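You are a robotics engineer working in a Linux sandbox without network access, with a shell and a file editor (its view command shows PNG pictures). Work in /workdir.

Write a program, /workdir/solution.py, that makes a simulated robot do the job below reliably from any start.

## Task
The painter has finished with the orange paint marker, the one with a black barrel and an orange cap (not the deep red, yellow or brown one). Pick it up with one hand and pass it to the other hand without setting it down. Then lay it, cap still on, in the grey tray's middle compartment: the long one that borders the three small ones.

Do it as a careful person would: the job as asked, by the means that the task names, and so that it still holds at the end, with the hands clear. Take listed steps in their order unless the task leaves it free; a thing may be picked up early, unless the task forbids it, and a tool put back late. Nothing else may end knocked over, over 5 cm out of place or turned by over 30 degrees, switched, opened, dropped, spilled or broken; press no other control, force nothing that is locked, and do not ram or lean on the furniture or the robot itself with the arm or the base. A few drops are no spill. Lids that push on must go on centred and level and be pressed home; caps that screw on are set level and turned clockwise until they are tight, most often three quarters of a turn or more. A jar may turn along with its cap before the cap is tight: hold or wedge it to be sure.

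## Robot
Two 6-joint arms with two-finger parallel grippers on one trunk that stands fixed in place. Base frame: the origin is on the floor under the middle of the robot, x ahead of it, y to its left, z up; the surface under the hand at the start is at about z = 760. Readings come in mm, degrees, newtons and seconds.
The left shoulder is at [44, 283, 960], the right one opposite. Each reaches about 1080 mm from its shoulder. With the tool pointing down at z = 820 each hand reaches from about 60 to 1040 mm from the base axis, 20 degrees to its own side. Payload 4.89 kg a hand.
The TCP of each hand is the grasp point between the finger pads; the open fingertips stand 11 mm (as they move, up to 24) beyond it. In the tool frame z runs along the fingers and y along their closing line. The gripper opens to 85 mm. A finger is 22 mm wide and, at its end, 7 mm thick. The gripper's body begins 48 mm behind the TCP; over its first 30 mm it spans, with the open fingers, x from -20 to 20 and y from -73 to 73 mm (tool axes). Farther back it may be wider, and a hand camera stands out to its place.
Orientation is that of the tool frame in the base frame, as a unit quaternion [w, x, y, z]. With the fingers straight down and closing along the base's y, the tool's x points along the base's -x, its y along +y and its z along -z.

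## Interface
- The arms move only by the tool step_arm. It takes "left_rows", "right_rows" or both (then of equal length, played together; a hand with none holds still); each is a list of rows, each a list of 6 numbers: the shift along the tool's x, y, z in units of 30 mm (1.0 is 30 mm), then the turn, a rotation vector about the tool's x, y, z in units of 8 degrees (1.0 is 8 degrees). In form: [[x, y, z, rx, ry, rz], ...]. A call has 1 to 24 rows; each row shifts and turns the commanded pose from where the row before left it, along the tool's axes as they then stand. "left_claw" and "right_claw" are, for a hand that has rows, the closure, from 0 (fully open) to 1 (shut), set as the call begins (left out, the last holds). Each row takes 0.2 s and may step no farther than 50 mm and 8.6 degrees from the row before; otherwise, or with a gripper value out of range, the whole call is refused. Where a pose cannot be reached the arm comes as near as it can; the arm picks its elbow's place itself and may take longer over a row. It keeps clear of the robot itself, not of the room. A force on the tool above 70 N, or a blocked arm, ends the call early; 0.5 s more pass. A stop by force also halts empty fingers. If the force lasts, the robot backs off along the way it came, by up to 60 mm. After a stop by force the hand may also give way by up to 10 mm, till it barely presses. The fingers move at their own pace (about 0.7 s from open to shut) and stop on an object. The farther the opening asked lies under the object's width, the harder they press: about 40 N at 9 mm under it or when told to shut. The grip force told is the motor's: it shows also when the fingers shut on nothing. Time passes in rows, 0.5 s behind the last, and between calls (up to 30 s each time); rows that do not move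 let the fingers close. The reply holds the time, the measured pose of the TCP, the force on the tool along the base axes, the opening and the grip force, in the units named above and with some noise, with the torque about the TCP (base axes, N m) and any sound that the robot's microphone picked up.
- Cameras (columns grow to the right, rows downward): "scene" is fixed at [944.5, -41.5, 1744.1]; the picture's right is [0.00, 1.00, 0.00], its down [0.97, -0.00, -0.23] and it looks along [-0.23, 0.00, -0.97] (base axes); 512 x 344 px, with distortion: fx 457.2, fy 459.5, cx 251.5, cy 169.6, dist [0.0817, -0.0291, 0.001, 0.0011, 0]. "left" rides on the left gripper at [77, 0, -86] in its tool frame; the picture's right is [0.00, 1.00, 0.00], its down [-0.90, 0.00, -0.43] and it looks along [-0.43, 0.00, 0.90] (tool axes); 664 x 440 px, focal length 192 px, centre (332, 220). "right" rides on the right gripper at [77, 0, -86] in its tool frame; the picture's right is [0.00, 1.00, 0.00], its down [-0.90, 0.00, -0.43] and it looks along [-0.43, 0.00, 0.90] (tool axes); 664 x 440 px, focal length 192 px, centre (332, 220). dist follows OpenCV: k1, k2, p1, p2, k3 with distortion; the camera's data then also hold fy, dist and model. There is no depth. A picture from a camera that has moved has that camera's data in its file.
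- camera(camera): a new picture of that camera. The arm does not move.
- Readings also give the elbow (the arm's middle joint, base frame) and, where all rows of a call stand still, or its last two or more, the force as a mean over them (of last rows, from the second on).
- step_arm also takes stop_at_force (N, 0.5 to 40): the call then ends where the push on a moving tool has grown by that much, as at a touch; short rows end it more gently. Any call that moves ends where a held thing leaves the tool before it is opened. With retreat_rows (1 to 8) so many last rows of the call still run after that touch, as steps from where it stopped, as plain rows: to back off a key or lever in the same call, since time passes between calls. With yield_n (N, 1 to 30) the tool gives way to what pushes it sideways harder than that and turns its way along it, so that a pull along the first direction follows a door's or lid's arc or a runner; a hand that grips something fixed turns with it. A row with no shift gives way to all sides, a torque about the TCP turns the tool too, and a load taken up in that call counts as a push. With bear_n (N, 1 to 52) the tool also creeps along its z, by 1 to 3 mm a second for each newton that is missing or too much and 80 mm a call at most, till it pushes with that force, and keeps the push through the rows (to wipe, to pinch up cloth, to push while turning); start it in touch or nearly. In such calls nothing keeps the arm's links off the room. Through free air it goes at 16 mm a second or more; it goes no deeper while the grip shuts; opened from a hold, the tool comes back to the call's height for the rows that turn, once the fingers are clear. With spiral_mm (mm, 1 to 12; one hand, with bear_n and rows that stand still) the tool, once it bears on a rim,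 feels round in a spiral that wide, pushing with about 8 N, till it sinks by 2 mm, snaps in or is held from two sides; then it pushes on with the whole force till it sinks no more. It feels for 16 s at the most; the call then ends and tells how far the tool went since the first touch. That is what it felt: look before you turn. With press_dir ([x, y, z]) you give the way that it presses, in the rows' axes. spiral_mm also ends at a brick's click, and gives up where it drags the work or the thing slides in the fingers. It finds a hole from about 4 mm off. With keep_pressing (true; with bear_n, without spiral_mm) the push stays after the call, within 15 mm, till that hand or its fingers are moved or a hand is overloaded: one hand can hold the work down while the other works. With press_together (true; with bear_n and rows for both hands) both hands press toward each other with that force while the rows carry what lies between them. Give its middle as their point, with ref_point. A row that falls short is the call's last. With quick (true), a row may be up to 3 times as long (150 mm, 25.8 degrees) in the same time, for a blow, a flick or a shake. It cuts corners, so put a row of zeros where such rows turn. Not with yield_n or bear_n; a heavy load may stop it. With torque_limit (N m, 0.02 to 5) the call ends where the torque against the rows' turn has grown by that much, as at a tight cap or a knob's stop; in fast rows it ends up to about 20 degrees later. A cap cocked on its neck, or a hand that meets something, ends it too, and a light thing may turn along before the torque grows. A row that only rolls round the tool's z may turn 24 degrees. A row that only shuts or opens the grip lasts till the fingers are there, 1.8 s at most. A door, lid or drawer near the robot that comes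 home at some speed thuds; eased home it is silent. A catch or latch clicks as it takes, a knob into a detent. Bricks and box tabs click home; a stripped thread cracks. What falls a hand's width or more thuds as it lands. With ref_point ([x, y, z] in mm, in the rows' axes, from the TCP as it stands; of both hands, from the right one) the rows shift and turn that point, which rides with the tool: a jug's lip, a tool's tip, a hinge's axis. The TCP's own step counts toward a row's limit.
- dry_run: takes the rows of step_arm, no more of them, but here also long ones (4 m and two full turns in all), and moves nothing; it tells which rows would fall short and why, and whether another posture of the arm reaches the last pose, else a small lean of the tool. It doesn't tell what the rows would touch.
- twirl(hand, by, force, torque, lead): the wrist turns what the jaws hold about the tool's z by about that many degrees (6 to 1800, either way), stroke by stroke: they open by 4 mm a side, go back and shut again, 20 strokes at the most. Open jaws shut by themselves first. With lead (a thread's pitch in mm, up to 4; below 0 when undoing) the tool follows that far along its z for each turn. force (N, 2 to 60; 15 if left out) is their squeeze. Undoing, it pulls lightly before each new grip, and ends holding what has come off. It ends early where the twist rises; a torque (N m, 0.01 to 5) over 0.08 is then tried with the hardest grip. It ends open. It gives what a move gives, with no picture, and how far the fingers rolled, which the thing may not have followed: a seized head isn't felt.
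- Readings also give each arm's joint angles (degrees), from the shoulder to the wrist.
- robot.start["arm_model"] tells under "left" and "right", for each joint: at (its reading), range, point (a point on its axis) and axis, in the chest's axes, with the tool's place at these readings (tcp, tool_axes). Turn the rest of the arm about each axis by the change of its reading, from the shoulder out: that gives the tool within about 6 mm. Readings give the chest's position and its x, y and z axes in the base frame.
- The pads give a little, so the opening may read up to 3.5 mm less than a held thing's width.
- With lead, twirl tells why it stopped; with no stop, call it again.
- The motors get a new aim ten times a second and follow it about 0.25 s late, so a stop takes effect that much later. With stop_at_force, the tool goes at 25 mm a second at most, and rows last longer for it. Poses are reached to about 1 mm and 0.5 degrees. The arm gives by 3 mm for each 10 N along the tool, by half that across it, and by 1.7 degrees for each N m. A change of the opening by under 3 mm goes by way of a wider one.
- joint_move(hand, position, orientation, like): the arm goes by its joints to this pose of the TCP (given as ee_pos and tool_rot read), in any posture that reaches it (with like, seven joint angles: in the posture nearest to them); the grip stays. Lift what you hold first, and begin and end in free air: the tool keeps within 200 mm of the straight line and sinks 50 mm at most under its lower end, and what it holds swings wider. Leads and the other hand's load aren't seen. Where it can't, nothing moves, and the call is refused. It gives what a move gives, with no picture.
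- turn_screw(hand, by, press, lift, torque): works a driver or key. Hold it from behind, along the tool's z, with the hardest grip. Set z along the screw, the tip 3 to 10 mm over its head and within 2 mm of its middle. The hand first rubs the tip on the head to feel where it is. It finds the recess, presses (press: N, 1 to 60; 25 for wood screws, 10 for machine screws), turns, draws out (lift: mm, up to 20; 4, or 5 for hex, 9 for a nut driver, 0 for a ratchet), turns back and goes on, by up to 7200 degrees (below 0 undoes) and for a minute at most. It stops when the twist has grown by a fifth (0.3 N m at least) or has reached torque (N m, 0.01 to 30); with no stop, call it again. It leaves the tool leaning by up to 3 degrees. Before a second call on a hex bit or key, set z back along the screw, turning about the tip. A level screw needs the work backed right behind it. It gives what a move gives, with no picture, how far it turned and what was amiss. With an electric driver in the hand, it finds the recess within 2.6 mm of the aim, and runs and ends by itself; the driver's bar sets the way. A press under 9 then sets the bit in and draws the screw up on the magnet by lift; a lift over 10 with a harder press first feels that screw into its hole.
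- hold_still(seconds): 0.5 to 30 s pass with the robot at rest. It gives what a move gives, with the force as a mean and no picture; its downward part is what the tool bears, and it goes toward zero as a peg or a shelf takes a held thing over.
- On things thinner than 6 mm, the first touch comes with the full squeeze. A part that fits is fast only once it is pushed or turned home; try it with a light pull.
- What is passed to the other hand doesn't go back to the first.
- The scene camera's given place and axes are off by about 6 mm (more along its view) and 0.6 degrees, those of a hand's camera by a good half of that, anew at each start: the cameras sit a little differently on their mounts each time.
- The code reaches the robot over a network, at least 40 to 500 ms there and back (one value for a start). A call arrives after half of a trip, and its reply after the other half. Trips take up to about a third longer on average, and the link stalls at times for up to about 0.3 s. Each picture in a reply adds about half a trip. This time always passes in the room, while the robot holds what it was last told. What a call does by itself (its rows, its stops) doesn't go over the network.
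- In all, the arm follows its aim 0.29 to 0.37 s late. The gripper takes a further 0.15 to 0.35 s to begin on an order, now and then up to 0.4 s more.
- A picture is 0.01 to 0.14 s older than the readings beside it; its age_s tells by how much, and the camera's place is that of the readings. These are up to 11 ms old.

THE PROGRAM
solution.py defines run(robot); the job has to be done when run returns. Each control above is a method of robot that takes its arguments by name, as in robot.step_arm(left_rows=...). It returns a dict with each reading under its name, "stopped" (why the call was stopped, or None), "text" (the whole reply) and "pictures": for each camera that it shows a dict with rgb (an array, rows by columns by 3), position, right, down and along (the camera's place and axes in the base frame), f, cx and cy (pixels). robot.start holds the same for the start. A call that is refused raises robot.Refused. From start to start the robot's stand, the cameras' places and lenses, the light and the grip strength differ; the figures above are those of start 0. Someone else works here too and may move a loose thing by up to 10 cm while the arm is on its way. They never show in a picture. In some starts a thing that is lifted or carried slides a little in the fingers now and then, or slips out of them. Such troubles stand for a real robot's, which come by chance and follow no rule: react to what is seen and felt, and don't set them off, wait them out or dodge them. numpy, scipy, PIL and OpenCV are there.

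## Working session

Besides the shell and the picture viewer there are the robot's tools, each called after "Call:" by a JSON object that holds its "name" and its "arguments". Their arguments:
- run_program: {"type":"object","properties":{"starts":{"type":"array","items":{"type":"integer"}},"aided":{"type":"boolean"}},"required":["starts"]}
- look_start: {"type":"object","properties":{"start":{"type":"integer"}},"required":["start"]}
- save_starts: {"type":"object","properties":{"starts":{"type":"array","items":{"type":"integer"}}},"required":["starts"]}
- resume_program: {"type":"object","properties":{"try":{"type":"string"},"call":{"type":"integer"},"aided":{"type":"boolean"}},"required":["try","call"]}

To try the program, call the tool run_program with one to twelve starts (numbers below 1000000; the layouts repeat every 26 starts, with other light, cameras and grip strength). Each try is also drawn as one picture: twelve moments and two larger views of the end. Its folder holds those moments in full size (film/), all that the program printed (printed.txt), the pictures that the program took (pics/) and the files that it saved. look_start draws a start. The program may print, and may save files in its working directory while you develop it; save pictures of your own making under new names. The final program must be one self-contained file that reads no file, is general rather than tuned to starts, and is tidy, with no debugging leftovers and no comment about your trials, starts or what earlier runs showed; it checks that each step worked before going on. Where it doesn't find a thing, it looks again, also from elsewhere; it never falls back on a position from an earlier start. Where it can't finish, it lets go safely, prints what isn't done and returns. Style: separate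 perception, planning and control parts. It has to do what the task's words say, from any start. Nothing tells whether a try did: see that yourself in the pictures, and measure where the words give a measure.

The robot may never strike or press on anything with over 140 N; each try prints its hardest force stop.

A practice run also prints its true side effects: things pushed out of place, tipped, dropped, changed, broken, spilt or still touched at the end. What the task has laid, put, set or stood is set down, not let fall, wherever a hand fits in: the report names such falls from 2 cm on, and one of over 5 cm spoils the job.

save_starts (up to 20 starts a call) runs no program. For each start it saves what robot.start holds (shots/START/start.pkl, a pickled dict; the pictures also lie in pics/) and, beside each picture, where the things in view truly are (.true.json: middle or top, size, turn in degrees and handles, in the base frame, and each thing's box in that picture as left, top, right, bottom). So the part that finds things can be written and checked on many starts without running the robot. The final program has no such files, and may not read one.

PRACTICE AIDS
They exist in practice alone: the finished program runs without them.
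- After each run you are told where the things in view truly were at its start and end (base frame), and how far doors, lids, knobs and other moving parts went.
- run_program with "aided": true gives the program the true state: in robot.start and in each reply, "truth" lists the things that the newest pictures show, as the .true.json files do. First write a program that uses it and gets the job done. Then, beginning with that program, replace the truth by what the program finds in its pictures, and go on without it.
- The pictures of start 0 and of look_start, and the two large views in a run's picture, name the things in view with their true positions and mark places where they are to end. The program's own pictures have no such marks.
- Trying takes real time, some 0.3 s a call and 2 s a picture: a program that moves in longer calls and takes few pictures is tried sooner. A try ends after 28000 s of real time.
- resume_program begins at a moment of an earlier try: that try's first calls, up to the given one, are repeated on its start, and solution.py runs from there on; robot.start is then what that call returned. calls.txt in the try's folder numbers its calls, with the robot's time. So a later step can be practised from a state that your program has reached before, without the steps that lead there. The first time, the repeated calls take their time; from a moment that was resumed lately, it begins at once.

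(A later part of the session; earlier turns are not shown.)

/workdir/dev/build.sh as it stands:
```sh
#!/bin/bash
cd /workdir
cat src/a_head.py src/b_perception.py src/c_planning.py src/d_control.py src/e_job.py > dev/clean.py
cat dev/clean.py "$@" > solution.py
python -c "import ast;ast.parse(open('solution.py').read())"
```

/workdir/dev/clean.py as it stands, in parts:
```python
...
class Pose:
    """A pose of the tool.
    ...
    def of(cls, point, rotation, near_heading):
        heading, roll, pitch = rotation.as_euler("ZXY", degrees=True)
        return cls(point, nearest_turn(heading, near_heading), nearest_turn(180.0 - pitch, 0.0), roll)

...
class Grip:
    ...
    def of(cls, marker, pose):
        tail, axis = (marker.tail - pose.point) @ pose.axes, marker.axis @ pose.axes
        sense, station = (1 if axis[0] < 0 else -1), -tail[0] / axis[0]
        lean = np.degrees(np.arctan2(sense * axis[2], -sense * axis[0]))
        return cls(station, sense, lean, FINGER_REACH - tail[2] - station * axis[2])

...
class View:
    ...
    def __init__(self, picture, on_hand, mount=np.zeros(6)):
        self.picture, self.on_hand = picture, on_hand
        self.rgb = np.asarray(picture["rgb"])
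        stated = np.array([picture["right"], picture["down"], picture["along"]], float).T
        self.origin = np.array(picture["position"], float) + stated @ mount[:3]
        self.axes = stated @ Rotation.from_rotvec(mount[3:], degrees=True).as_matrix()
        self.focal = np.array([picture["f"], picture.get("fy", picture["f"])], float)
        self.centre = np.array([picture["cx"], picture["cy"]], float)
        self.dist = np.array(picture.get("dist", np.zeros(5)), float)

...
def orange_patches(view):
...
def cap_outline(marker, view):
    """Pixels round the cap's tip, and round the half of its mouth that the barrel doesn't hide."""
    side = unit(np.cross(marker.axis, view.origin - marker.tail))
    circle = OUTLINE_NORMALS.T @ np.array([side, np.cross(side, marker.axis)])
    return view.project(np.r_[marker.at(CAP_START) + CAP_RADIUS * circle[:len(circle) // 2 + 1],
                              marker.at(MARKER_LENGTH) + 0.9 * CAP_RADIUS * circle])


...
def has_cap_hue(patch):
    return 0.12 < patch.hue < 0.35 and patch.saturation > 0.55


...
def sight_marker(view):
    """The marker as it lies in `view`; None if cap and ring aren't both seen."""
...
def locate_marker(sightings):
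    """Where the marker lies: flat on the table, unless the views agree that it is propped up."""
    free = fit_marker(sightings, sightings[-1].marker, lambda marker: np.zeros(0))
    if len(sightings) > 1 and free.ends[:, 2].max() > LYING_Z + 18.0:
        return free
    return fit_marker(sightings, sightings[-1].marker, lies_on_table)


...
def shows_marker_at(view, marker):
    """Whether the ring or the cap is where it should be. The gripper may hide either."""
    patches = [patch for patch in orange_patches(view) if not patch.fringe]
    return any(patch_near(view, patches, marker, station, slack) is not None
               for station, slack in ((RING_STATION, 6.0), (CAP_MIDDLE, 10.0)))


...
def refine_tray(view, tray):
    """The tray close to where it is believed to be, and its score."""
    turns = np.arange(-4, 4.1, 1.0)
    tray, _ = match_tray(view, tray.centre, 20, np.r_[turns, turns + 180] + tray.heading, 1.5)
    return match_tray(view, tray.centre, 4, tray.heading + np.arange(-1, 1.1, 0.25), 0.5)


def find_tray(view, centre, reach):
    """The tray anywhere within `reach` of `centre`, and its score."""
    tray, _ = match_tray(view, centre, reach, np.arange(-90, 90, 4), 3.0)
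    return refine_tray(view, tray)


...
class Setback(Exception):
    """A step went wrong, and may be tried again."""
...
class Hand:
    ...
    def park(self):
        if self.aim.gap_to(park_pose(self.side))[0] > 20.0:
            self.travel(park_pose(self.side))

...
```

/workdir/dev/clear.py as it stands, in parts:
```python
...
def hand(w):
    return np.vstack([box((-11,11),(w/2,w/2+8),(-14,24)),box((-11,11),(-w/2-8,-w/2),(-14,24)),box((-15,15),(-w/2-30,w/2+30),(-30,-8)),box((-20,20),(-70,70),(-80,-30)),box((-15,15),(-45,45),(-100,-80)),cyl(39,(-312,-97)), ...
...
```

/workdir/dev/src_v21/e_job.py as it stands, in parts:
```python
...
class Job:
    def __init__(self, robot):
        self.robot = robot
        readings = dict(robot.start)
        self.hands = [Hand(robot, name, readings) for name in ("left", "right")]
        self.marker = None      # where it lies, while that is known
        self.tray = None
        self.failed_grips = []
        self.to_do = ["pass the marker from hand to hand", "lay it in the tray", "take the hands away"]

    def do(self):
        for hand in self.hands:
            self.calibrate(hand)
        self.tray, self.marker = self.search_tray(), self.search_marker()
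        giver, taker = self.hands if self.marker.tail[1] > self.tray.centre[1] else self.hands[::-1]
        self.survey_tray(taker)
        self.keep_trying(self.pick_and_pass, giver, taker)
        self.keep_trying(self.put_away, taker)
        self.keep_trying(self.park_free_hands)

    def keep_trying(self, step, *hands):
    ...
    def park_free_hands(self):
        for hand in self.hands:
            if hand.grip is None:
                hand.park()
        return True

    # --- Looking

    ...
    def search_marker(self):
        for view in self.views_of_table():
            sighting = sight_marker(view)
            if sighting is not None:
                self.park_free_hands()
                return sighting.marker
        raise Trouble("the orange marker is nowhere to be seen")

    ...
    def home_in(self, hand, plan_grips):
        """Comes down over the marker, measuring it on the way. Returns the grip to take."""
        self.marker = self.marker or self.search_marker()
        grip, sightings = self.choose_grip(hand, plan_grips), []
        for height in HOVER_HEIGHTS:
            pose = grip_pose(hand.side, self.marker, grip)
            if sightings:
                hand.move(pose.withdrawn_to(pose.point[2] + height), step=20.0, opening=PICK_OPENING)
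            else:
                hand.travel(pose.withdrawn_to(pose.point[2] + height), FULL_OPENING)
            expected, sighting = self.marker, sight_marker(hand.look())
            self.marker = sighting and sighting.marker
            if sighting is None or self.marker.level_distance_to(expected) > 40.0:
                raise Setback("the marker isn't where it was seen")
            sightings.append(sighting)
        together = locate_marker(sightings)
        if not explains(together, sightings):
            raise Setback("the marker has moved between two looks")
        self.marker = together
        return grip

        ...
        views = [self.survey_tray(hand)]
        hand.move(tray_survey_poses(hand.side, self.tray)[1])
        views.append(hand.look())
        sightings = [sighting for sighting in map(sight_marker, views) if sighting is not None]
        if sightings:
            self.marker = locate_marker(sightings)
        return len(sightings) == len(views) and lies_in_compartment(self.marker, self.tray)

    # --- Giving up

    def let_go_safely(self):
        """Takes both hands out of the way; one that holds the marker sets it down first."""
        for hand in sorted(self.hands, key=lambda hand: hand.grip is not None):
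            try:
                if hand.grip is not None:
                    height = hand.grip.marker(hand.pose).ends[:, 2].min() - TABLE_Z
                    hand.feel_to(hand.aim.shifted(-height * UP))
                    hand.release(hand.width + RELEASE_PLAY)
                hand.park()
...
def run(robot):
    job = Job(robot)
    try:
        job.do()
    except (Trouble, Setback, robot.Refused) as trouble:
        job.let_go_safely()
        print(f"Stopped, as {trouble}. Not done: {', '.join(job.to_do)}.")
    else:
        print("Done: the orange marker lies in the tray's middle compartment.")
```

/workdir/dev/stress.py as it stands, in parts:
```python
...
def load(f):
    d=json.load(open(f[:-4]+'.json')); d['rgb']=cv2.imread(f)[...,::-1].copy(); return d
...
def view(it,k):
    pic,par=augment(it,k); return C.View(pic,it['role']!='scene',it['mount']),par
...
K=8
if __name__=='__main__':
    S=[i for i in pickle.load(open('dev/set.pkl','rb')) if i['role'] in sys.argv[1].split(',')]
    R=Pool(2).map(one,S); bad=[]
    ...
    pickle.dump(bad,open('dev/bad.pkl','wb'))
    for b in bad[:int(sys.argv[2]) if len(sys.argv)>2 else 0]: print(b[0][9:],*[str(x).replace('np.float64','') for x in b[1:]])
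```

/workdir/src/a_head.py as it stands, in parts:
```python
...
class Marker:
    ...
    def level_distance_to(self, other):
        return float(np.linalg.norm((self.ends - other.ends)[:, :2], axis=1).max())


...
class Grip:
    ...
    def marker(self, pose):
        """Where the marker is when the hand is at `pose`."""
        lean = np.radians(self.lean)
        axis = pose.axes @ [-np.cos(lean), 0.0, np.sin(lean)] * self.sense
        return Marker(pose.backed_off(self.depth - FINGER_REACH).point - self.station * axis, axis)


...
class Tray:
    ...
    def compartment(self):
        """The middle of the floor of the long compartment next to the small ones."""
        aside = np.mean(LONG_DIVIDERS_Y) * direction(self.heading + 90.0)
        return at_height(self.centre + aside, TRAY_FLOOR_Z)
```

```bash
cd /workdir && cat > dev/stress2.py <<'E'
import sys,pickle
sys.path.insert(0,'dev')
from stress import *
from clean import *
S=pickle.load(open('dev/set.pkl','rb')); BY={(i['run'],i['role']):i for i in S}
def tool_pose(pic):
    r,d,a=[np.array(pic[k]) for k in('right','down','along')]
    cam=np.array([[0,1,0],[-0.9017,0,-0.4324],[-0.4324,0,0.9017]]).T
    R=np.array([r,d,a]).T@np.linalg.inv(cam)
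    return Pose.of(np.array(pic['position'])-R@[77,0,-86],Rotation.from_matrix(R),0.0)
def one(it):
    role=it['role']; out=[]; v0,_=view(it,0)
    if role in('hover1','hover2','scene'):
        s=sight_marker(v0)
        if s is None: return []
        hull=cv2.convexHull(cap_outline(s.marker,v0).astype(np.int32)); m=cv2.dilate(cv2.fillConvexPoly(np.zeros(v0.rgb.shape[:2],np.uint8),hull,1),np.ones((9,9)))>0
        for k in range(7):
            v,par=view(it,k); v.rgb[m]=40; out.append(('painted '+role,it['f'],k,par,sight_marker(v) is None))
    elif role=='between':
        mk=locate_marker([sight_marker(view(BY[it['run'],r],0)[0]) for r in('hover1','hover2')])
        for k in range(9):
            v,par=view(it,k); out.append((role,it['f'],k,par,shows_marker_at(v,mk)))
    elif role in('take1','take2','held1','held2'):
        cap=max([p for p in orange_patches(v0) if has_cap_hue(p)],key=lambda p:p.area*p.chroma**3)
        for k in range(9):
            v,par=view(it,k); P=[p for p in orange_patches(v) if has_cap_hue(p) and .2<p.area/cap.area<5]
            e=min([np.abs(p.extent-cap.extent).mean() for p in P] or [99])/np.sqrt(cap.area)
            out.append((role,it['f'],k,(par,round(e,3),cap.area),e<0.04))
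    elif role in('tray0',):
        t0,_=find_tray(v0,np.array([920.,-130,0]),130.)
        for k in range(4):
            v,par=view(it,k); t,sc=refine_tray(v,t0); out.append((role,it['f'],k,(par,round(sc,2)),sc>.5 and np.linalg.norm(t.compartment-t0.compartment)<2))
    return out
if __name__=='__main__':
    R=sum(Pool(2).map(one,[i for i in S if i['role'] in sys.argv[1].split(',')],chunksize=2),[])
    for role in sorted({r[0] for r in R}):
        A=[r for r in R if r[0]==role]; B=[r for r in A if not r[4]]
        print(role,len(A),'bad',len(B))
        for b in B[:8]: print('    ',b[1][9:],b[2],str(b[3]).replace('np.float64',''))
E
time python3 dev/stress2.py hover1,hover2,scene,between,take1,take2,held1,held2,tray0
```

```text
between 324 bad 0
held1 324 bad 2
     start312/pics/062_right.png 4 (((0.99), (1.02), 57, 0.5, 1.7), (0.081), 1700)
     start312/pics/062_right.png 5 (((1.08), (1.07), 55, 0.0, 2.3), (0.086), 1700)
held2 324 bad 0
painted hover1 252 bad 0
painted hover2 252 bad 0
painted scene 245 bad 0
take1 324 bad 1
     start204/pics/049_right.png 1 (((1.26), (1.17), 57, 0.0, 1.7), (0.111), 793)
take2 324 bad 2
     start302/pics/050_right.png 7 (((1.22), (1.23), 57, 0.0, 2.5), (0.095), 1200)
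     start312/pics/050_right.png 3 (((1.26), (1.24), 56, 0.0, 0.2), (0.042), 1135)
tray0 144 bad 0
real	2m30.189s
user	4m47.195s
sys	0m10.399s
```

```bash
cd /workdir && python3 - <<'E'
p='src/e_job.py'; s=open(p).read()
def rep(a,b):
    global s
    assert s.count(a)==1,(a,s.count(a)); s=s.replace(a,b)
rep('''            self.marker = sighting and sighting.marker
            if sighting is None or self.marker.level_distance_to(expected) > 40.0:
                raise Setback("the marker isn't where it was seen")
''','''            self.marker = self.search_marker() if sighting is None else sighting.marker
            if self.marker.level_distance_to(expected) > 40.0:
                raise Setback("the marker isn't where it was seen")
            if sighting is None:
                self.failed_grips.append(grip)
                raise Setback("the marker can't be made out from above this grip")
''')
rep('''["pass the marker from hand to hand", "lay it in the tray", "take the hands away"]''','''["pass the marker from hand to hand", "lay it in the tray"]''')
rep('''        self.keep_trying(self.park_free_hands)
''','')
rep('''                hand.park()
        return True

    # --- Looking''','''                hand.park()

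    # --- Looking''')
rep('''    # --- Giving up

    def let_go_safely(self):''','''    # --- Ending

    def clear_hands(self):''')
rep('''        job.do()
    except (Trouble, Setback, robot.Refused) as trouble:
        job.let_go_safely()
        print(f"Stopped, as {trouble}. Not done: {', '.join(job.to_do)}.")
    else:
        print("Done: the orange marker lies in the tray's middle compartment.")''','''        job.do()
        outcome = "Done: the orange marker lies in the tray's middle compartment."
    except (Trouble, Setback, robot.Refused) as trouble:
        outcome = f"Stopped, as {trouble}. Not done: {', '.join(job.to_do)}."
    job.clear_hands()
    print(outcome)''')
open(p,'w').write(s)
E
cat dev/modes.py; echo ----; cat dev/inject.py dev/inject2.py; echo ----; grep -n "without_colour_cast\|let_go_safely" dev/log.py dev/inject*.py src/*.py
```

```text
_MODES = {37: ('carry2', 0.8), 2: ('carry2', 0.85), 33: ('carry2', 0.92), 4: ('carry', 0.05), 5: ('carry', 0.16), 6: ('carry', 0.4)}
----

# ---- dev fault injection (needs starts.py and a _MODES table before it, log.py after it)
import sys as _sys
class _Inj:
    def __init__(s, robot):
        s.r = robot; s.start = robot.start; s.Refused = robot.Refused; s.done = False
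        me = np.array([robot.start['left_ee_pos'], robot.start['right_ee_pos']])
        s.no = min(_STARTS, key=lambda k: np.abs(np.array(_STARTS[k]) - me).sum())
        s.mode, s.par = _MODES[s.no]; print('start', s.no, 'mode', s.mode, s.par)
    def __getattr__(s, name):
        def call(**kw):
            f = _sys._getframe(); st = []
            while f: st.append(f.f_code.co_name); f = f.f_back
            if name == 'camera' and kw['camera'] == 'scene' and s.mode == 'blind':
                r = s.r.camera(**kw); p = r['pictures']['scene']; p['rgb'] = np.full_like(p['rgb'], 30); return r
            if name == 'step_arm' and not s.done:
                h = 'left' if 'left_rows' in kw else 'right'; rows = kw[h + '_rows']; hit = None
                job = _JOB[0]; hd = [x for x in job.hands if x.grip is not None]
                if hd and s.mode == 'lift' and 'grasp' in st: hit = len(rows)
                if hd and s.mode == 'carry' and 'pick_and_pass' in st and 'grasp' not in st: hit = max(1, int(s.par * len(rows)))
                if hd and s.mode == 'offer' and 'feel_to' in st and 'take_hold' in st: hit = 0
                if hd and s.mode == 'carry2' and 'align_over_compartment' in st: hit = max(1, int(s.par * len(rows)))
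                if hit is not None:
                    s.done = True; g = hd[0].name; z = [[0.0] * 6]
                    if hit: s.r.step_arm(**{**kw, h + '_rows': rows[:hit]})
                    s.r.step_arm(**{g + '_rows': z, g + '_claw': 0.75})
                    s.r.step_arm(**{g + '_rows': z * 3})
                    r = s.r.step_arm(**{g + '_rows': z, g + '_claw': 1.0})
                    if g == h: r['stopped'] = 'stopped: INJECTED drop'; return r
            return getattr(s.r, name)(**kw)
        return call
_JOB = []; _INJ = []
_init0 = Job.__init__
def _i0(self, robot): _init0(self, robot); _JOB.append(self)
Job.__init__ = _i0
def _once(name, mode, before=None, after=None):
    f = getattr(Job, name)
    def w(self, *a):
        j = _INJ[0]; go = j.mode == mode and not j.done
        if go: j.done = True
        if go and before: before(self, j.par)
        r = f(self, *a)
        if go and after: after(self, j.par)
        return r
    setattr(Job, name, w)
def _shift_tray(job, p): job.tray = Tray(job.tray.centre + [p[0], p[1], 0], job.tray.heading + p[2])
def _shift_marker(job, p): job.marker = Marker(job.marker.tail + [p[0], p[1], 0], direction(heading_of(job.marker.axis) + p[2]))
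_once('lay', 'tray_lay', _shift_tray)
_once('align_over_compartment', 'tray_align', _shift_tray)
_once('home_in', 'marker_home', _shift_marker)
_once('grasp', 'marker_grasp', _shift_marker)

_run2 = run
def run(robot):
    _INJ.append(_Inj(robot)); _run2(_INJ[0])
----
```

```bash
cd /workdir && echo "_MODES = {7: ('lift', 0), 8: ('carry', 0.4), 9: ('offer', 0), 10: ('carry2', 0.4), 11: ('marker_home', (-70, -60, 40)), 12: ('marker_grasp', (20, -15, 0))}" > dev/modes.py && dev/build.sh dev/starts.py dev/modes.py dev/inject.py dev/log.py dev/inject2.py && python3 -c "compile(open('solution.py').read(),'s','exec')"
```

```text
(no output)
```

Call:
{"name": "run_program", "arguments": {"starts": [7,8,9,10,11,12], "aided": true}}

```text
start 7: the program ran to its end; ended at 132 s after 81 calls; force stops 0; side effects: none; picture: runs/023_start7/film.png
truly, at the start (base frame, mm): orange paint marker middle [848.0, 156.0, 767.0], turned -123.0 degrees; tray top [910.0, -94.0, 764.0], turned 0.0 degrees; drawing pencil middle [570.0, -150.0, 764.0], turned -90.0 degrees; ruler middle [500.0, -150.0, 761.0], turned -90.0 degrees; plum paint marker middle [744.0, 412.0, 767.0], turned -125.0 degrees; white paint marker middle [758.0, 399.0, 768.0], turned -155.0 degrees; pink marker cap middle [778.0, 311.0, 768.0], turned 147.0 degrees; title card middle [675.0, -225.0, 762.0]; eraser middle [700.0, -120.0, 766.0], turned -164.0 degrees; stained backing sheet middle [776.0, 380.0, 760.0]; plum marker cap middle [763.0, 457.0, 769.0], turned -126.0 degrees; paper test strip middle [762.0, 169.0, 761.0]; pink paint marker middle [806.0, 261.0, 766.0], turned -110.0 degrees; white marker cap middle [775.0, 444.0, 769.0], turned -155.0 degrees; daisy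 sketch card middle [690.0, -35.0, 762.0]; flower painting middle [818.0, 384.0, 762.0]
truly, at the end (base frame, mm): orange paint marker middle [892.0, -91.0, 771.0], turned -89.0 degrees; tray top [910.0, -93.0, 764.0], turned 0.0 degrees; ruler middle [500.0, -150.0, 761.0], turned -90.0 degrees; ink pad middle [710.0, -375.0, 768.0], turned -90.0 degrees; drawing pencil middle [570.0, -150.0, 764.0], turned -90.0 degrees; title card middle [675.0, -225.0, 762.0]; plum paint marker middle [744.0, 412.0, 767.0], turned -125.0 degrees; white paint marker middle [758.0, 399.0, 768.0], turned -155.0 degrees; pink marker cap middle [778.0, 311.0, 768.0], turned 147.0 degrees; stained backing sheet middle [776.0, 380.0, 760.0]; eraser middle [700.0, -120.0, 766.0], turned -164.0 degrees; paper test strip middle [762.0, 169.0, 761.0]; pink paint marker middle [806.0, 261.0, 766.0], turned -110.0 degrees; flower painting middle [818.0, 384.0, 762.0]; wooden stamp middle [835.0, -415.0, 791.0], turned -10.0 degrees; daisy sketch card middle [690.0, -35.0, 762.0]
truly, parts that move: desk lamp switch slides from 0 (shut) to 2 (open) mm: -0 at the start, -0 to -0 on the way, -0 at the end
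start 7 mode lift 0
Trying again, as the marker slipped out of the left hand.
Done: the orange marker lies in the tray's middle compartment.
calls 78 pics 22 cpu 7 clock 132.4

start 8: the program ran to its end; ended at 139 s after 81 calls; force stops 0; side effects: none; picture: runs/023_start8/film.png
truly, at the start (base frame, mm): orange paint marker middle [898.0, 106.0, 767.0], turned -123.0 degrees; tray top [960.0, -144.0, 764.0], turned 0.0 degrees; drawing pencil middle [620.0, -200.0, 764.0], turned -90.0 degrees; ruler middle [550.0, -200.0, 761.0], turned -90.0 degrees; plum paint marker middle [794.0, 362.0, 767.0], turned -125.0 degrees; title card middle [725.0, -275.0, 762.0]; white paint marker middle [808.0, 349.0, 768.0], turned -155.0 degrees; pink marker cap middle [828.0, 261.0, 768.0], turned 147.0 degrees; stained backing sheet middle [826.0, 330.0, 760.0]; plum marker cap middle [813.0, 407.0, 769.0], turned -126.0 degrees; ink pad middle [760.0, -425.0, 768.0], turned -90.0 degrees; white marker cap middle [825.0, 394.0, 769.0], turned -155.0 degrees; pink paint marker middle [856.0, 211.0, 766.0], turned -110.0 degrees; flower painting middle [868.0, 334.0, 762.0]; eraser middle [750.0, -170.0, 766.0], turned -164.0 degrees; paper test strip middle [812.0, 119.0, 761.0]
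truly, at the end (base frame, mm): orange paint marker middle [943.0, -143.0, 771.0], turned 90.0 degrees; tray top [960.0, -144.0, 764.0], turned 0.0 degrees; ruler middle [550.0, -200.0, 761.0], turned -90.0 degrees; drawing pencil middle [620.0, -200.0, 764.0], turned -90.0 degrees; title card middle [725.0, -275.0, 762.0]; ink pad middle [760.0, -425.0, 768.0], turned -90.0 degrees; plum paint marker middle [794.0, 362.0, 767.0], turned -125.0 degrees; eraser middle [750.0, -170.0, 766.0], turned -164.0 degrees; white paint marker middle [808.0, 349.0, 768.0], turned -155.0 degrees; plum marker cap middle [813.0, 407.0, 769.0], turned -126.0 degrees; stained backing sheet middle [826.0, 330.0, 760.0]; pink marker cap middle [828.0, 261.0, 768.0], turned 148.0 degrees; white marker cap middle [825.0, 394.0, 769.0], turned -155.0 degrees; daisy sketch card middle [740.0, -85.0, 762.0]; flower painting middle [868.0, 334.0, 762.0]; dark blue marker cap middle [842.0, 478.0, 767.0], turned -37.0 degrees
truly, parts that move: desk lamp switch slides from 0 (shut) to 2 (open) mm: -0 at the start, -0 to -0 on the way, -0 at the end
start 8 mode carry 0.4
Trying again, as the marker slipped out of the left hand.
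Done: the orange marker lies in the tray's middle compartment.
calls 78 pics 22 cpu 7 clock 138.9

start 9: the program ran to its end; ended at 151 s after 89 calls; force stops 0; side effects: none; picture: runs/023_start9/film.png
truly, at the start (base frame, mm): orange paint marker middle [848.0, 106.0, 767.0], turned -123.0 degrees; tray top [910.0, -144.0, 764.0], turned 0.0 degrees; pink marker cap middle [778.0, 261.0, 768.0], turned 147.0 degrees; plum paint marker middle [744.0, 362.0, 767.0], turned -125.0 degrees; paper test strip middle [762.0, 119.0, 761.0]; white paint marker middle [758.0, 349.0, 768.0], turned -155.0 degrees; pink paint marker middle [806.0, 211.0, 766.0], turned -110.0 degrees; stained backing sheet middle [776.0, 330.0, 760.0]; yellow paint marker middle [843.0, 156.0, 767.0], turned -123.0 degrees; white marker cap middle [775.0, 394.0, 769.0], turned -155.0 degrees; drawing pencil middle [570.0, -200.0, 764.0], turned -90.0 degrees; plum marker cap middle [763.0, 407.0, 769.0], turned -126.0 degrees; flower painting middle [818.0, 334.0, 762.0]; title card middle [675.0, -275.0, 762.0]; ruler middle [500.0, -200.0, 761.0], turned -90.0 degrees; yellow marker cap middle [870.0, 196.0, 767.0], turned -123.0 degrees
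truly, at the end (base frame, mm): orange paint marker middle [892.0, -149.0, 771.0], turned -89.0 degrees; tray top [910.0, -144.0, 764.0], turned 0.0 degrees; ruler middle [500.0, -200.0, 761.0], turned -90.0 degrees; drawing pencil middle [570.0, -200.0, 764.0], turned -90.0 degrees; title card middle [675.0, -275.0, 762.0]; ink pad middle [710.0, -425.0, 768.0], turned -90.0 degrees; plum paint marker middle [744.0, 362.0, 767.0], turned -125.0 degrees; white paint marker middle [758.0, 349.0, 768.0], turned -155.0 degrees; eraser middle [700.0, -170.0, 766.0], turned -164.0 degrees; stained backing sheet middle [776.0, 330.0, 760.0]; pink marker cap middle [778.0, 261.0, 768.0], turned 147.0 degrees; daisy sketch card middle [690.0, -85.0, 762.0]; flower painting middle [818.0, 334.0, 762.0]; pink paint marker middle [806.0, 211.0, 766.0], turned -110.0 degrees; paper test strip middle [762.0, 119.0, 761.0]; wooden stamp middle [835.0, -465.0, 791.0], turned -10.0 degrees
truly, parts that move: desk lamp switch slides from 0 (shut) to 2 (open) mm: -0 at the start, -0 to -0 on the way, -0 at the end
start 9 mode offer 0
Trying again, as the marker slipped out of the left hand.
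Done: the orange marker lies in the tray's middle compartment.
calls 86 pics 24 cpu 7 clock 150.5

start 10: the program ran to its end; ended at 131 s after 87 calls; force stops 0; side effects: none; picture: runs/023_start10/film.png
truly, at the start (base frame, mm): orange paint marker middle [898.0, 156.0, 767.0], turned -123.0 degrees; tray top [960.0, -94.0, 764.0], turned 0.0 degrees; drawing pencil middle [620.0, -150.0, 764.0], turned -90.0 degrees; ruler middle [550.0, -150.0, 761.0], turned -90.0 degrees; title card middle [725.0, -225.0, 762.0]; eraser middle [750.0, -120.0, 766.0], turned -164.0 degrees; daisy sketch card middle [740.0, -35.0, 762.0]; plum paint marker middle [794.0, 412.0, 767.0], turned -125.0 degrees; white paint marker middle [808.0, 399.0, 768.0], turned -155.0 degrees; pink marker cap middle [828.0, 311.0, 768.0], turned 147.0 degrees; stained backing sheet middle [826.0, 380.0, 760.0]; plum marker cap middle [813.0, 457.0, 769.0], turned -126.0 degrees; ink pad middle [760.0, -375.0, 768.0], turned -90.0 degrees; white marker cap middle [825.0, 444.0, 769.0], turned -155.0 degrees; pink paint marker middle [856.0, 261.0, 766.0], turned -110.0 degrees; paper test strip middle [812.0, 169.0, 761.0]
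truly, at the end (base frame, mm): orange paint marker middle [942.0, -93.0, 771.0], turned -91.0 degrees; tray top [960.0, -94.0, 764.0], turned 0.0 degrees; ruler middle [550.0, -150.0, 761.0], turned -90.0 degrees; drawing pencil middle [620.0, -150.0, 764.0], turned -90.0 degrees; ink pad middle [760.0, -375.0, 768.0], turned -90.0 degrees; title card middle [725.0, -225.0, 762.0]; plum paint marker middle [794.0, 412.0, 767.0], turned -125.0 degrees; pink marker cap middle [828.0, 311.0, 768.0], turned 147.0 degrees; eraser middle [750.0, -120.0, 766.0], turned -164.0 degrees; stained backing sheet middle [826.0, 380.0, 760.0]; paper test strip middle [812.0, 169.0, 761.0]; pink paint marker middle [856.0, 261.0, 766.0], turned -110.0 degrees; flower painting middle [868.0, 384.0, 762.0]; daisy sketch card middle [737.0, -30.0, 762.0]; wooden stamp middle [885.0, -415.0, 791.0], turned -10.0 degrees; yellow paint marker middle [893.0, 206.0, 767.0], turned -123.0 degrees
truly, parts that move: desk lamp switch slides from 0 (shut) to 2 (open) mm: -0 at the start, -0 to -0 on the way, -0 at the end
start 10 mode carry2 0.4
Trying again, as the marker slipped out of the right hand.
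Done: the orange marker lies in the tray's middle compartment.
calls 84 pics 25 cpu 8 clock 130.5

start 11: the program ran to its end; ended at 119 s after 66 calls; force stops 0; side effects: none; picture: runs/023_start11/film.png
truly, at the start (base frame, mm): orange paint marker middle [798.0, 106.0, 767.0], turned -123.0 degrees; tray top [860.0, -144.0, 764.0], turned 0.0 degrees; title card middle [625.0, -275.0, 762.0]; ink pad middle [660.0, -425.0, 768.0], turned -90.0 degrees; drawing pencil middle [520.0, -200.0, 764.0], turned -90.0 degrees; eraser middle [650.0, -170.0, 766.0], turned -164.0 degrees; ruler middle [450.0, -200.0, 761.0], turned -90.0 degrees; pink marker cap middle [728.0, 261.0, 768.0], turned 147.0 degrees; white paint marker middle [708.0, 349.0, 768.0], turned -155.0 degrees; pink paint marker middle [756.0, 211.0, 766.0], turned -110.0 degrees; plum paint marker middle [694.0, 362.0, 767.0], turned -125.0 degrees; paper test strip middle [712.0, 119.0, 761.0]; stained backing sheet middle [726.0, 330.0, 760.0]; wooden stamp middle [785.0, -465.0, 791.0], turned -10.0 degrees; yellow paint marker middle [793.0, 156.0, 767.0], turned -123.0 degrees; flower painting middle [768.0, 334.0, 762.0]
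truly, at the end (base frame, mm): orange paint marker middle [843.0, -143.0, 771.0], turned -89.0 degrees; tray top [860.0, -145.0, 764.0], turned 0.0 degrees; drawing pencil middle [520.0, -200.0, 764.0], turned -90.0 degrees; title card middle [625.0, -275.0, 762.0]; ruler middle [450.0, -200.0, 761.0], turned -90.0 degrees; ink pad middle [660.0, -425.0, 768.0], turned -90.0 degrees; plum paint marker middle [694.0, 362.0, 767.0], turned -125.0 degrees; white paint marker middle [708.0, 349.0, 768.0], turned -155.0 degrees; eraser middle [650.0, -170.0, 766.0], turned -164.0 degrees; plum marker cap middle [713.0, 407.0, 769.0], turned -126.0 degrees; stained backing sheet middle [726.0, 330.0, 760.0]; white marker cap middle [725.0, 394.0, 769.0], turned -155.0 degrees; pink marker cap middle [728.0, 261.0, 768.0], turned 147.0 degrees; flower painting middle [768.0, 334.0, 762.0]; dark blue marker cap middle [742.0, 478.0, 767.0], turned -37.0 degrees; pink paint marker middle [756.0, 211.0, 766.0], turned -110.0 degrees
truly, parts that move: desk lamp switch slides from 0 (shut) to 2 (open) mm: -0 at the start, -0 to -0 on the way, -0 at the end
start 11 mode marker_home (-70, -60, 40)
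Trying again, as the marker isn't where it was seen.
Done: the orange marker lies in the tray's middle compartment.
calls 66 pics 20 cpu 6 clock 119.3

start 12: the program ran to its end; ended at 117 s after 71 calls; force stops 0; side effects: none; picture: runs/023_start12/film.png
truly, at the start (base frame, mm): orange paint marker middle [848.0, 156.0, 767.0], turned -123.0 degrees; tray top [910.0, -94.0, 764.0], turned 0.0 degrees; title card middle [675.0, -225.0, 762.0]; pink marker cap middle [778.0, 311.0, 768.0], turned 147.0 degrees; paper test strip middle [762.0, 169.0, 761.0]; ink pad middle [710.0, -375.0, 768.0], turned -90.0 degrees; pink paint marker middle [806.0, 261.0, 766.0], turned -110.0 degrees; plum paint marker middle [744.0, 412.0, 767.0], turned -125.0 degrees; white paint marker middle [758.0, 399.0, 768.0], turned -155.0 degrees; drawing pencil middle [570.0, -150.0, 764.0], turned -90.0 degrees; eraser middle [700.0, -120.0, 766.0], turned -164.0 degrees; stained backing sheet middle [776.0, 380.0, 760.0]; ruler middle [500.0, -150.0, 761.0], turned -90.0 degrees; yellow paint marker middle [843.0, 206.0, 767.0], turned -123.0 degrees; white marker cap middle [775.0, 444.0, 769.0], turned -155.0 degrees; flower painting middle [818.0, 384.0, 762.0]
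truly, at the end (base frame, mm): orange paint marker middle [893.0, -92.0, 771.0], turned -89.0 degrees; tray top [910.0, -94.0, 764.0], turned 0.0 degrees; ruler middle [500.0, -150.0, 761.0], turned -90.0 degrees; ink pad middle [710.0, -375.0, 768.0], turned -90.0 degrees; drawing pencil middle [570.0, -150.0, 764.0], turned -90.0 degrees; title card middle [675.0, -225.0, 762.0]; plum paint marker middle [744.0, 412.0, 767.0], turned -125.0 degrees; white paint marker middle [758.0, 399.0, 768.0], turned -155.0 degrees; pink marker cap middle [778.0, 311.0, 768.0], turned 147.0 degrees; stained backing sheet middle [776.0, 380.0, 760.0]; eraser middle [700.0, -120.0, 766.0], turned -164.0 degrees; plum marker cap middle [763.0, 457.0, 769.0], turned -126.0 degrees; white marker cap middle [775.0, 444.0, 769.0], turned -155.0 degrees; paper test strip middle [762.0, 169.0, 761.0]; pink paint marker middle [806.0, 261.0, 766.0], turned -110.0 degrees; flower painting middle [818.0, 384.0, 762.0]
truly, parts that move: desk lamp switch slides from 0 (shut) to 2 (open) mm: -0 at the start, -0 to -0 on the way, -0 at the end
start 12 mode marker_grasp (20, -15, 0)
Trying again, as the marker isn't between the fingers.
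Done: the orange marker lies in the tray's middle compartment.
calls 71 pics 21 cpu 7 clock 116.5
```

```bash
cd /workdir && dev/build.sh && md5sum solution.py && wc -l solution.py && grep -c "INJ\|_STARTS\|pickle\|truth" solution.py; awk 'length>108{print FNR": "length}' solution.py; diff dev/clean_v21.py solution.py | grep '^>' 
```

```text
3d6ed998b8a5ed4d985835606ea9159d  solution.py
1106 solution.py
0
> from functools import cached_property
> TABLE_BRIGHTNESS = 45.0
>     @cached_property
>     def balanced(self):
>         """The picture, with colour cast and exposure evened out by its dark parts: table and grippers."""
>         brightest = self.rgb.max(-1)
>         dark = np.median(self.rgb[(brightest > 15) & (brightest <= max(np.median(brightest), 90))], axis=0)
>         white_balance = np.clip(dark[0] / np.maximum(dark, 1.0), 0.7, 1.45)
>         exposure = np.clip(np.sqrt(TABLE_BRIGHTNESS / max(dark[0], 1.0)), 0.8, 1.25)
>         return (self.rgb * white_balance * exposure).astype(np.float32)
> 
>     rgb = view.balanced
>     orange = warm & (hue > 0.08) & (hue < 0.4)
>     values = cv2.remap(view.balanced.max(-1), pixels.astype(np.float32), None, cv2.INTER_LINEAR)
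> def has_cap_hue(patch):
>     return 0.12 < patch.hue < 0.35 and patch.saturation > 0.55
> 
> 
>     return has_cap_hue(patch) and patch.chroma > 112
>     caps = [patch for patch in orange_patches(view) if has_cap_hue(patch) and 0.2 < patch.area / area < 5]
>         self.to_do = ["pass the marker from hand to hand", "lay it in the tray"]
>             self.marker = self.search_marker() if sighting is None else sighting.marker
>             if self.marker.level_distance_to(expected) > 40.0:
>             if sighting is None:
>                 self.failed_grips.append(grip)
>                 raise Setback("the marker can't be made out from above this grip")
>     # --- Ending
>     def clear_hands(self):
>         outcome = "Done: the orange marker lies in the tray's middle compartment."
>         outcome = f"Stopped, as {trouble}. Not done: {', '.join(job.to_do)}."
>     job.clear_hands()
>     print(outcome)
```

Call:
{"name": "run_program", "arguments": {"starts": [130871]}}

```text
start 130871: the program ran to its end; ended at 99 s after 61 calls; force stops 0; side effects: none; picture: runs/024_start130871/film.png
truly, at the start (base frame, mm): orange paint marker middle [898.0, 106.0, 767.0], turned -123.0 degrees; tray top [960.0, -144.0, 764.0], turned 0.0 degrees; pink marker cap middle [828.0, 261.0, 768.0], turned 147.0 degrees; plum paint marker middle [794.0, 362.0, 767.0], turned -125.0 degrees; white paint marker middle [808.0, 349.0, 768.0], turned -155.0 degrees; stained backing sheet middle [826.0, 330.0, 760.0]; pink paint marker middle [856.0, 211.0, 766.0], turned -110.0 degrees; paper test strip middle [812.0, 119.0, 761.0]; ruler middle [550.0, -200.0, 761.0], turned -90.0 degrees; white marker cap middle [825.0, 394.0, 769.0],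 turned -155.0 degrees; plum marker cap middle [813.0, 407.0, 769.0], turned -126.0 degrees; flower painting middle [868.0, 334.0, 762.0]; drawing pencil middle [620.0, -200.0, 764.0], turned -90.0 degrees; yellow paint marker middle [893.0, 156.0, 767.0], turned -123.0 degrees; yellow marker cap middle [920.0, 196.0, 767.0], turned -123.0 degrees; red paint marker middle [925.0, 175.0, 767.0], turned -126.0 degrees
truly, at the end (base frame, mm): orange paint marker middle [944.0, -133.0, 771.0], turned -2.0 degrees; tray top [960.0, -144.0, 764.0], turned 0.0 degrees; ruler middle [550.0, -200.0, 761.0], turned -90.0 degrees; drawing pencil middle [620.0, -200.0, 764.0], turned -90.0 degrees; title card middle [725.0, -275.0, 762.0]; ink pad middle [760.0, -425.0, 768.0], turned -90.0 degrees; plum paint marker middle [794.0, 362.0, 767.0], turned -125.0 degrees; eraser middle [750.0, -170.0, 766.0], turned -164.0 degrees; white paint marker middle [808.0, 349.0, 768.0], turned -155.0 degrees; plum marker cap middle [813.0, 407.0, 769.0], turned -126.0 degrees; stained backing sheet middle [826.0, 330.0, 760.0]; white marker cap middle [825.0, 394.0, 769.0], turned -155.0 degrees; pink marker cap middle [828.0, 261.0, 768.0], turned 147.0 degrees; daisy sketch card middle [740.0, -85.0, 762.0]; dark blue marker cap middle [842.0, 478.0, 767.0], turned -37.0 degrees; flower painting middle [868.0, 334.0, 762.0]
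truly, parts that move: desk lamp switch slides from 0 (shut) to 2 (open) mm: -0 at the start, -0 to -0 on the way, -0 at the end
Done: the orange marker lies in the tray's middle compartment.
```

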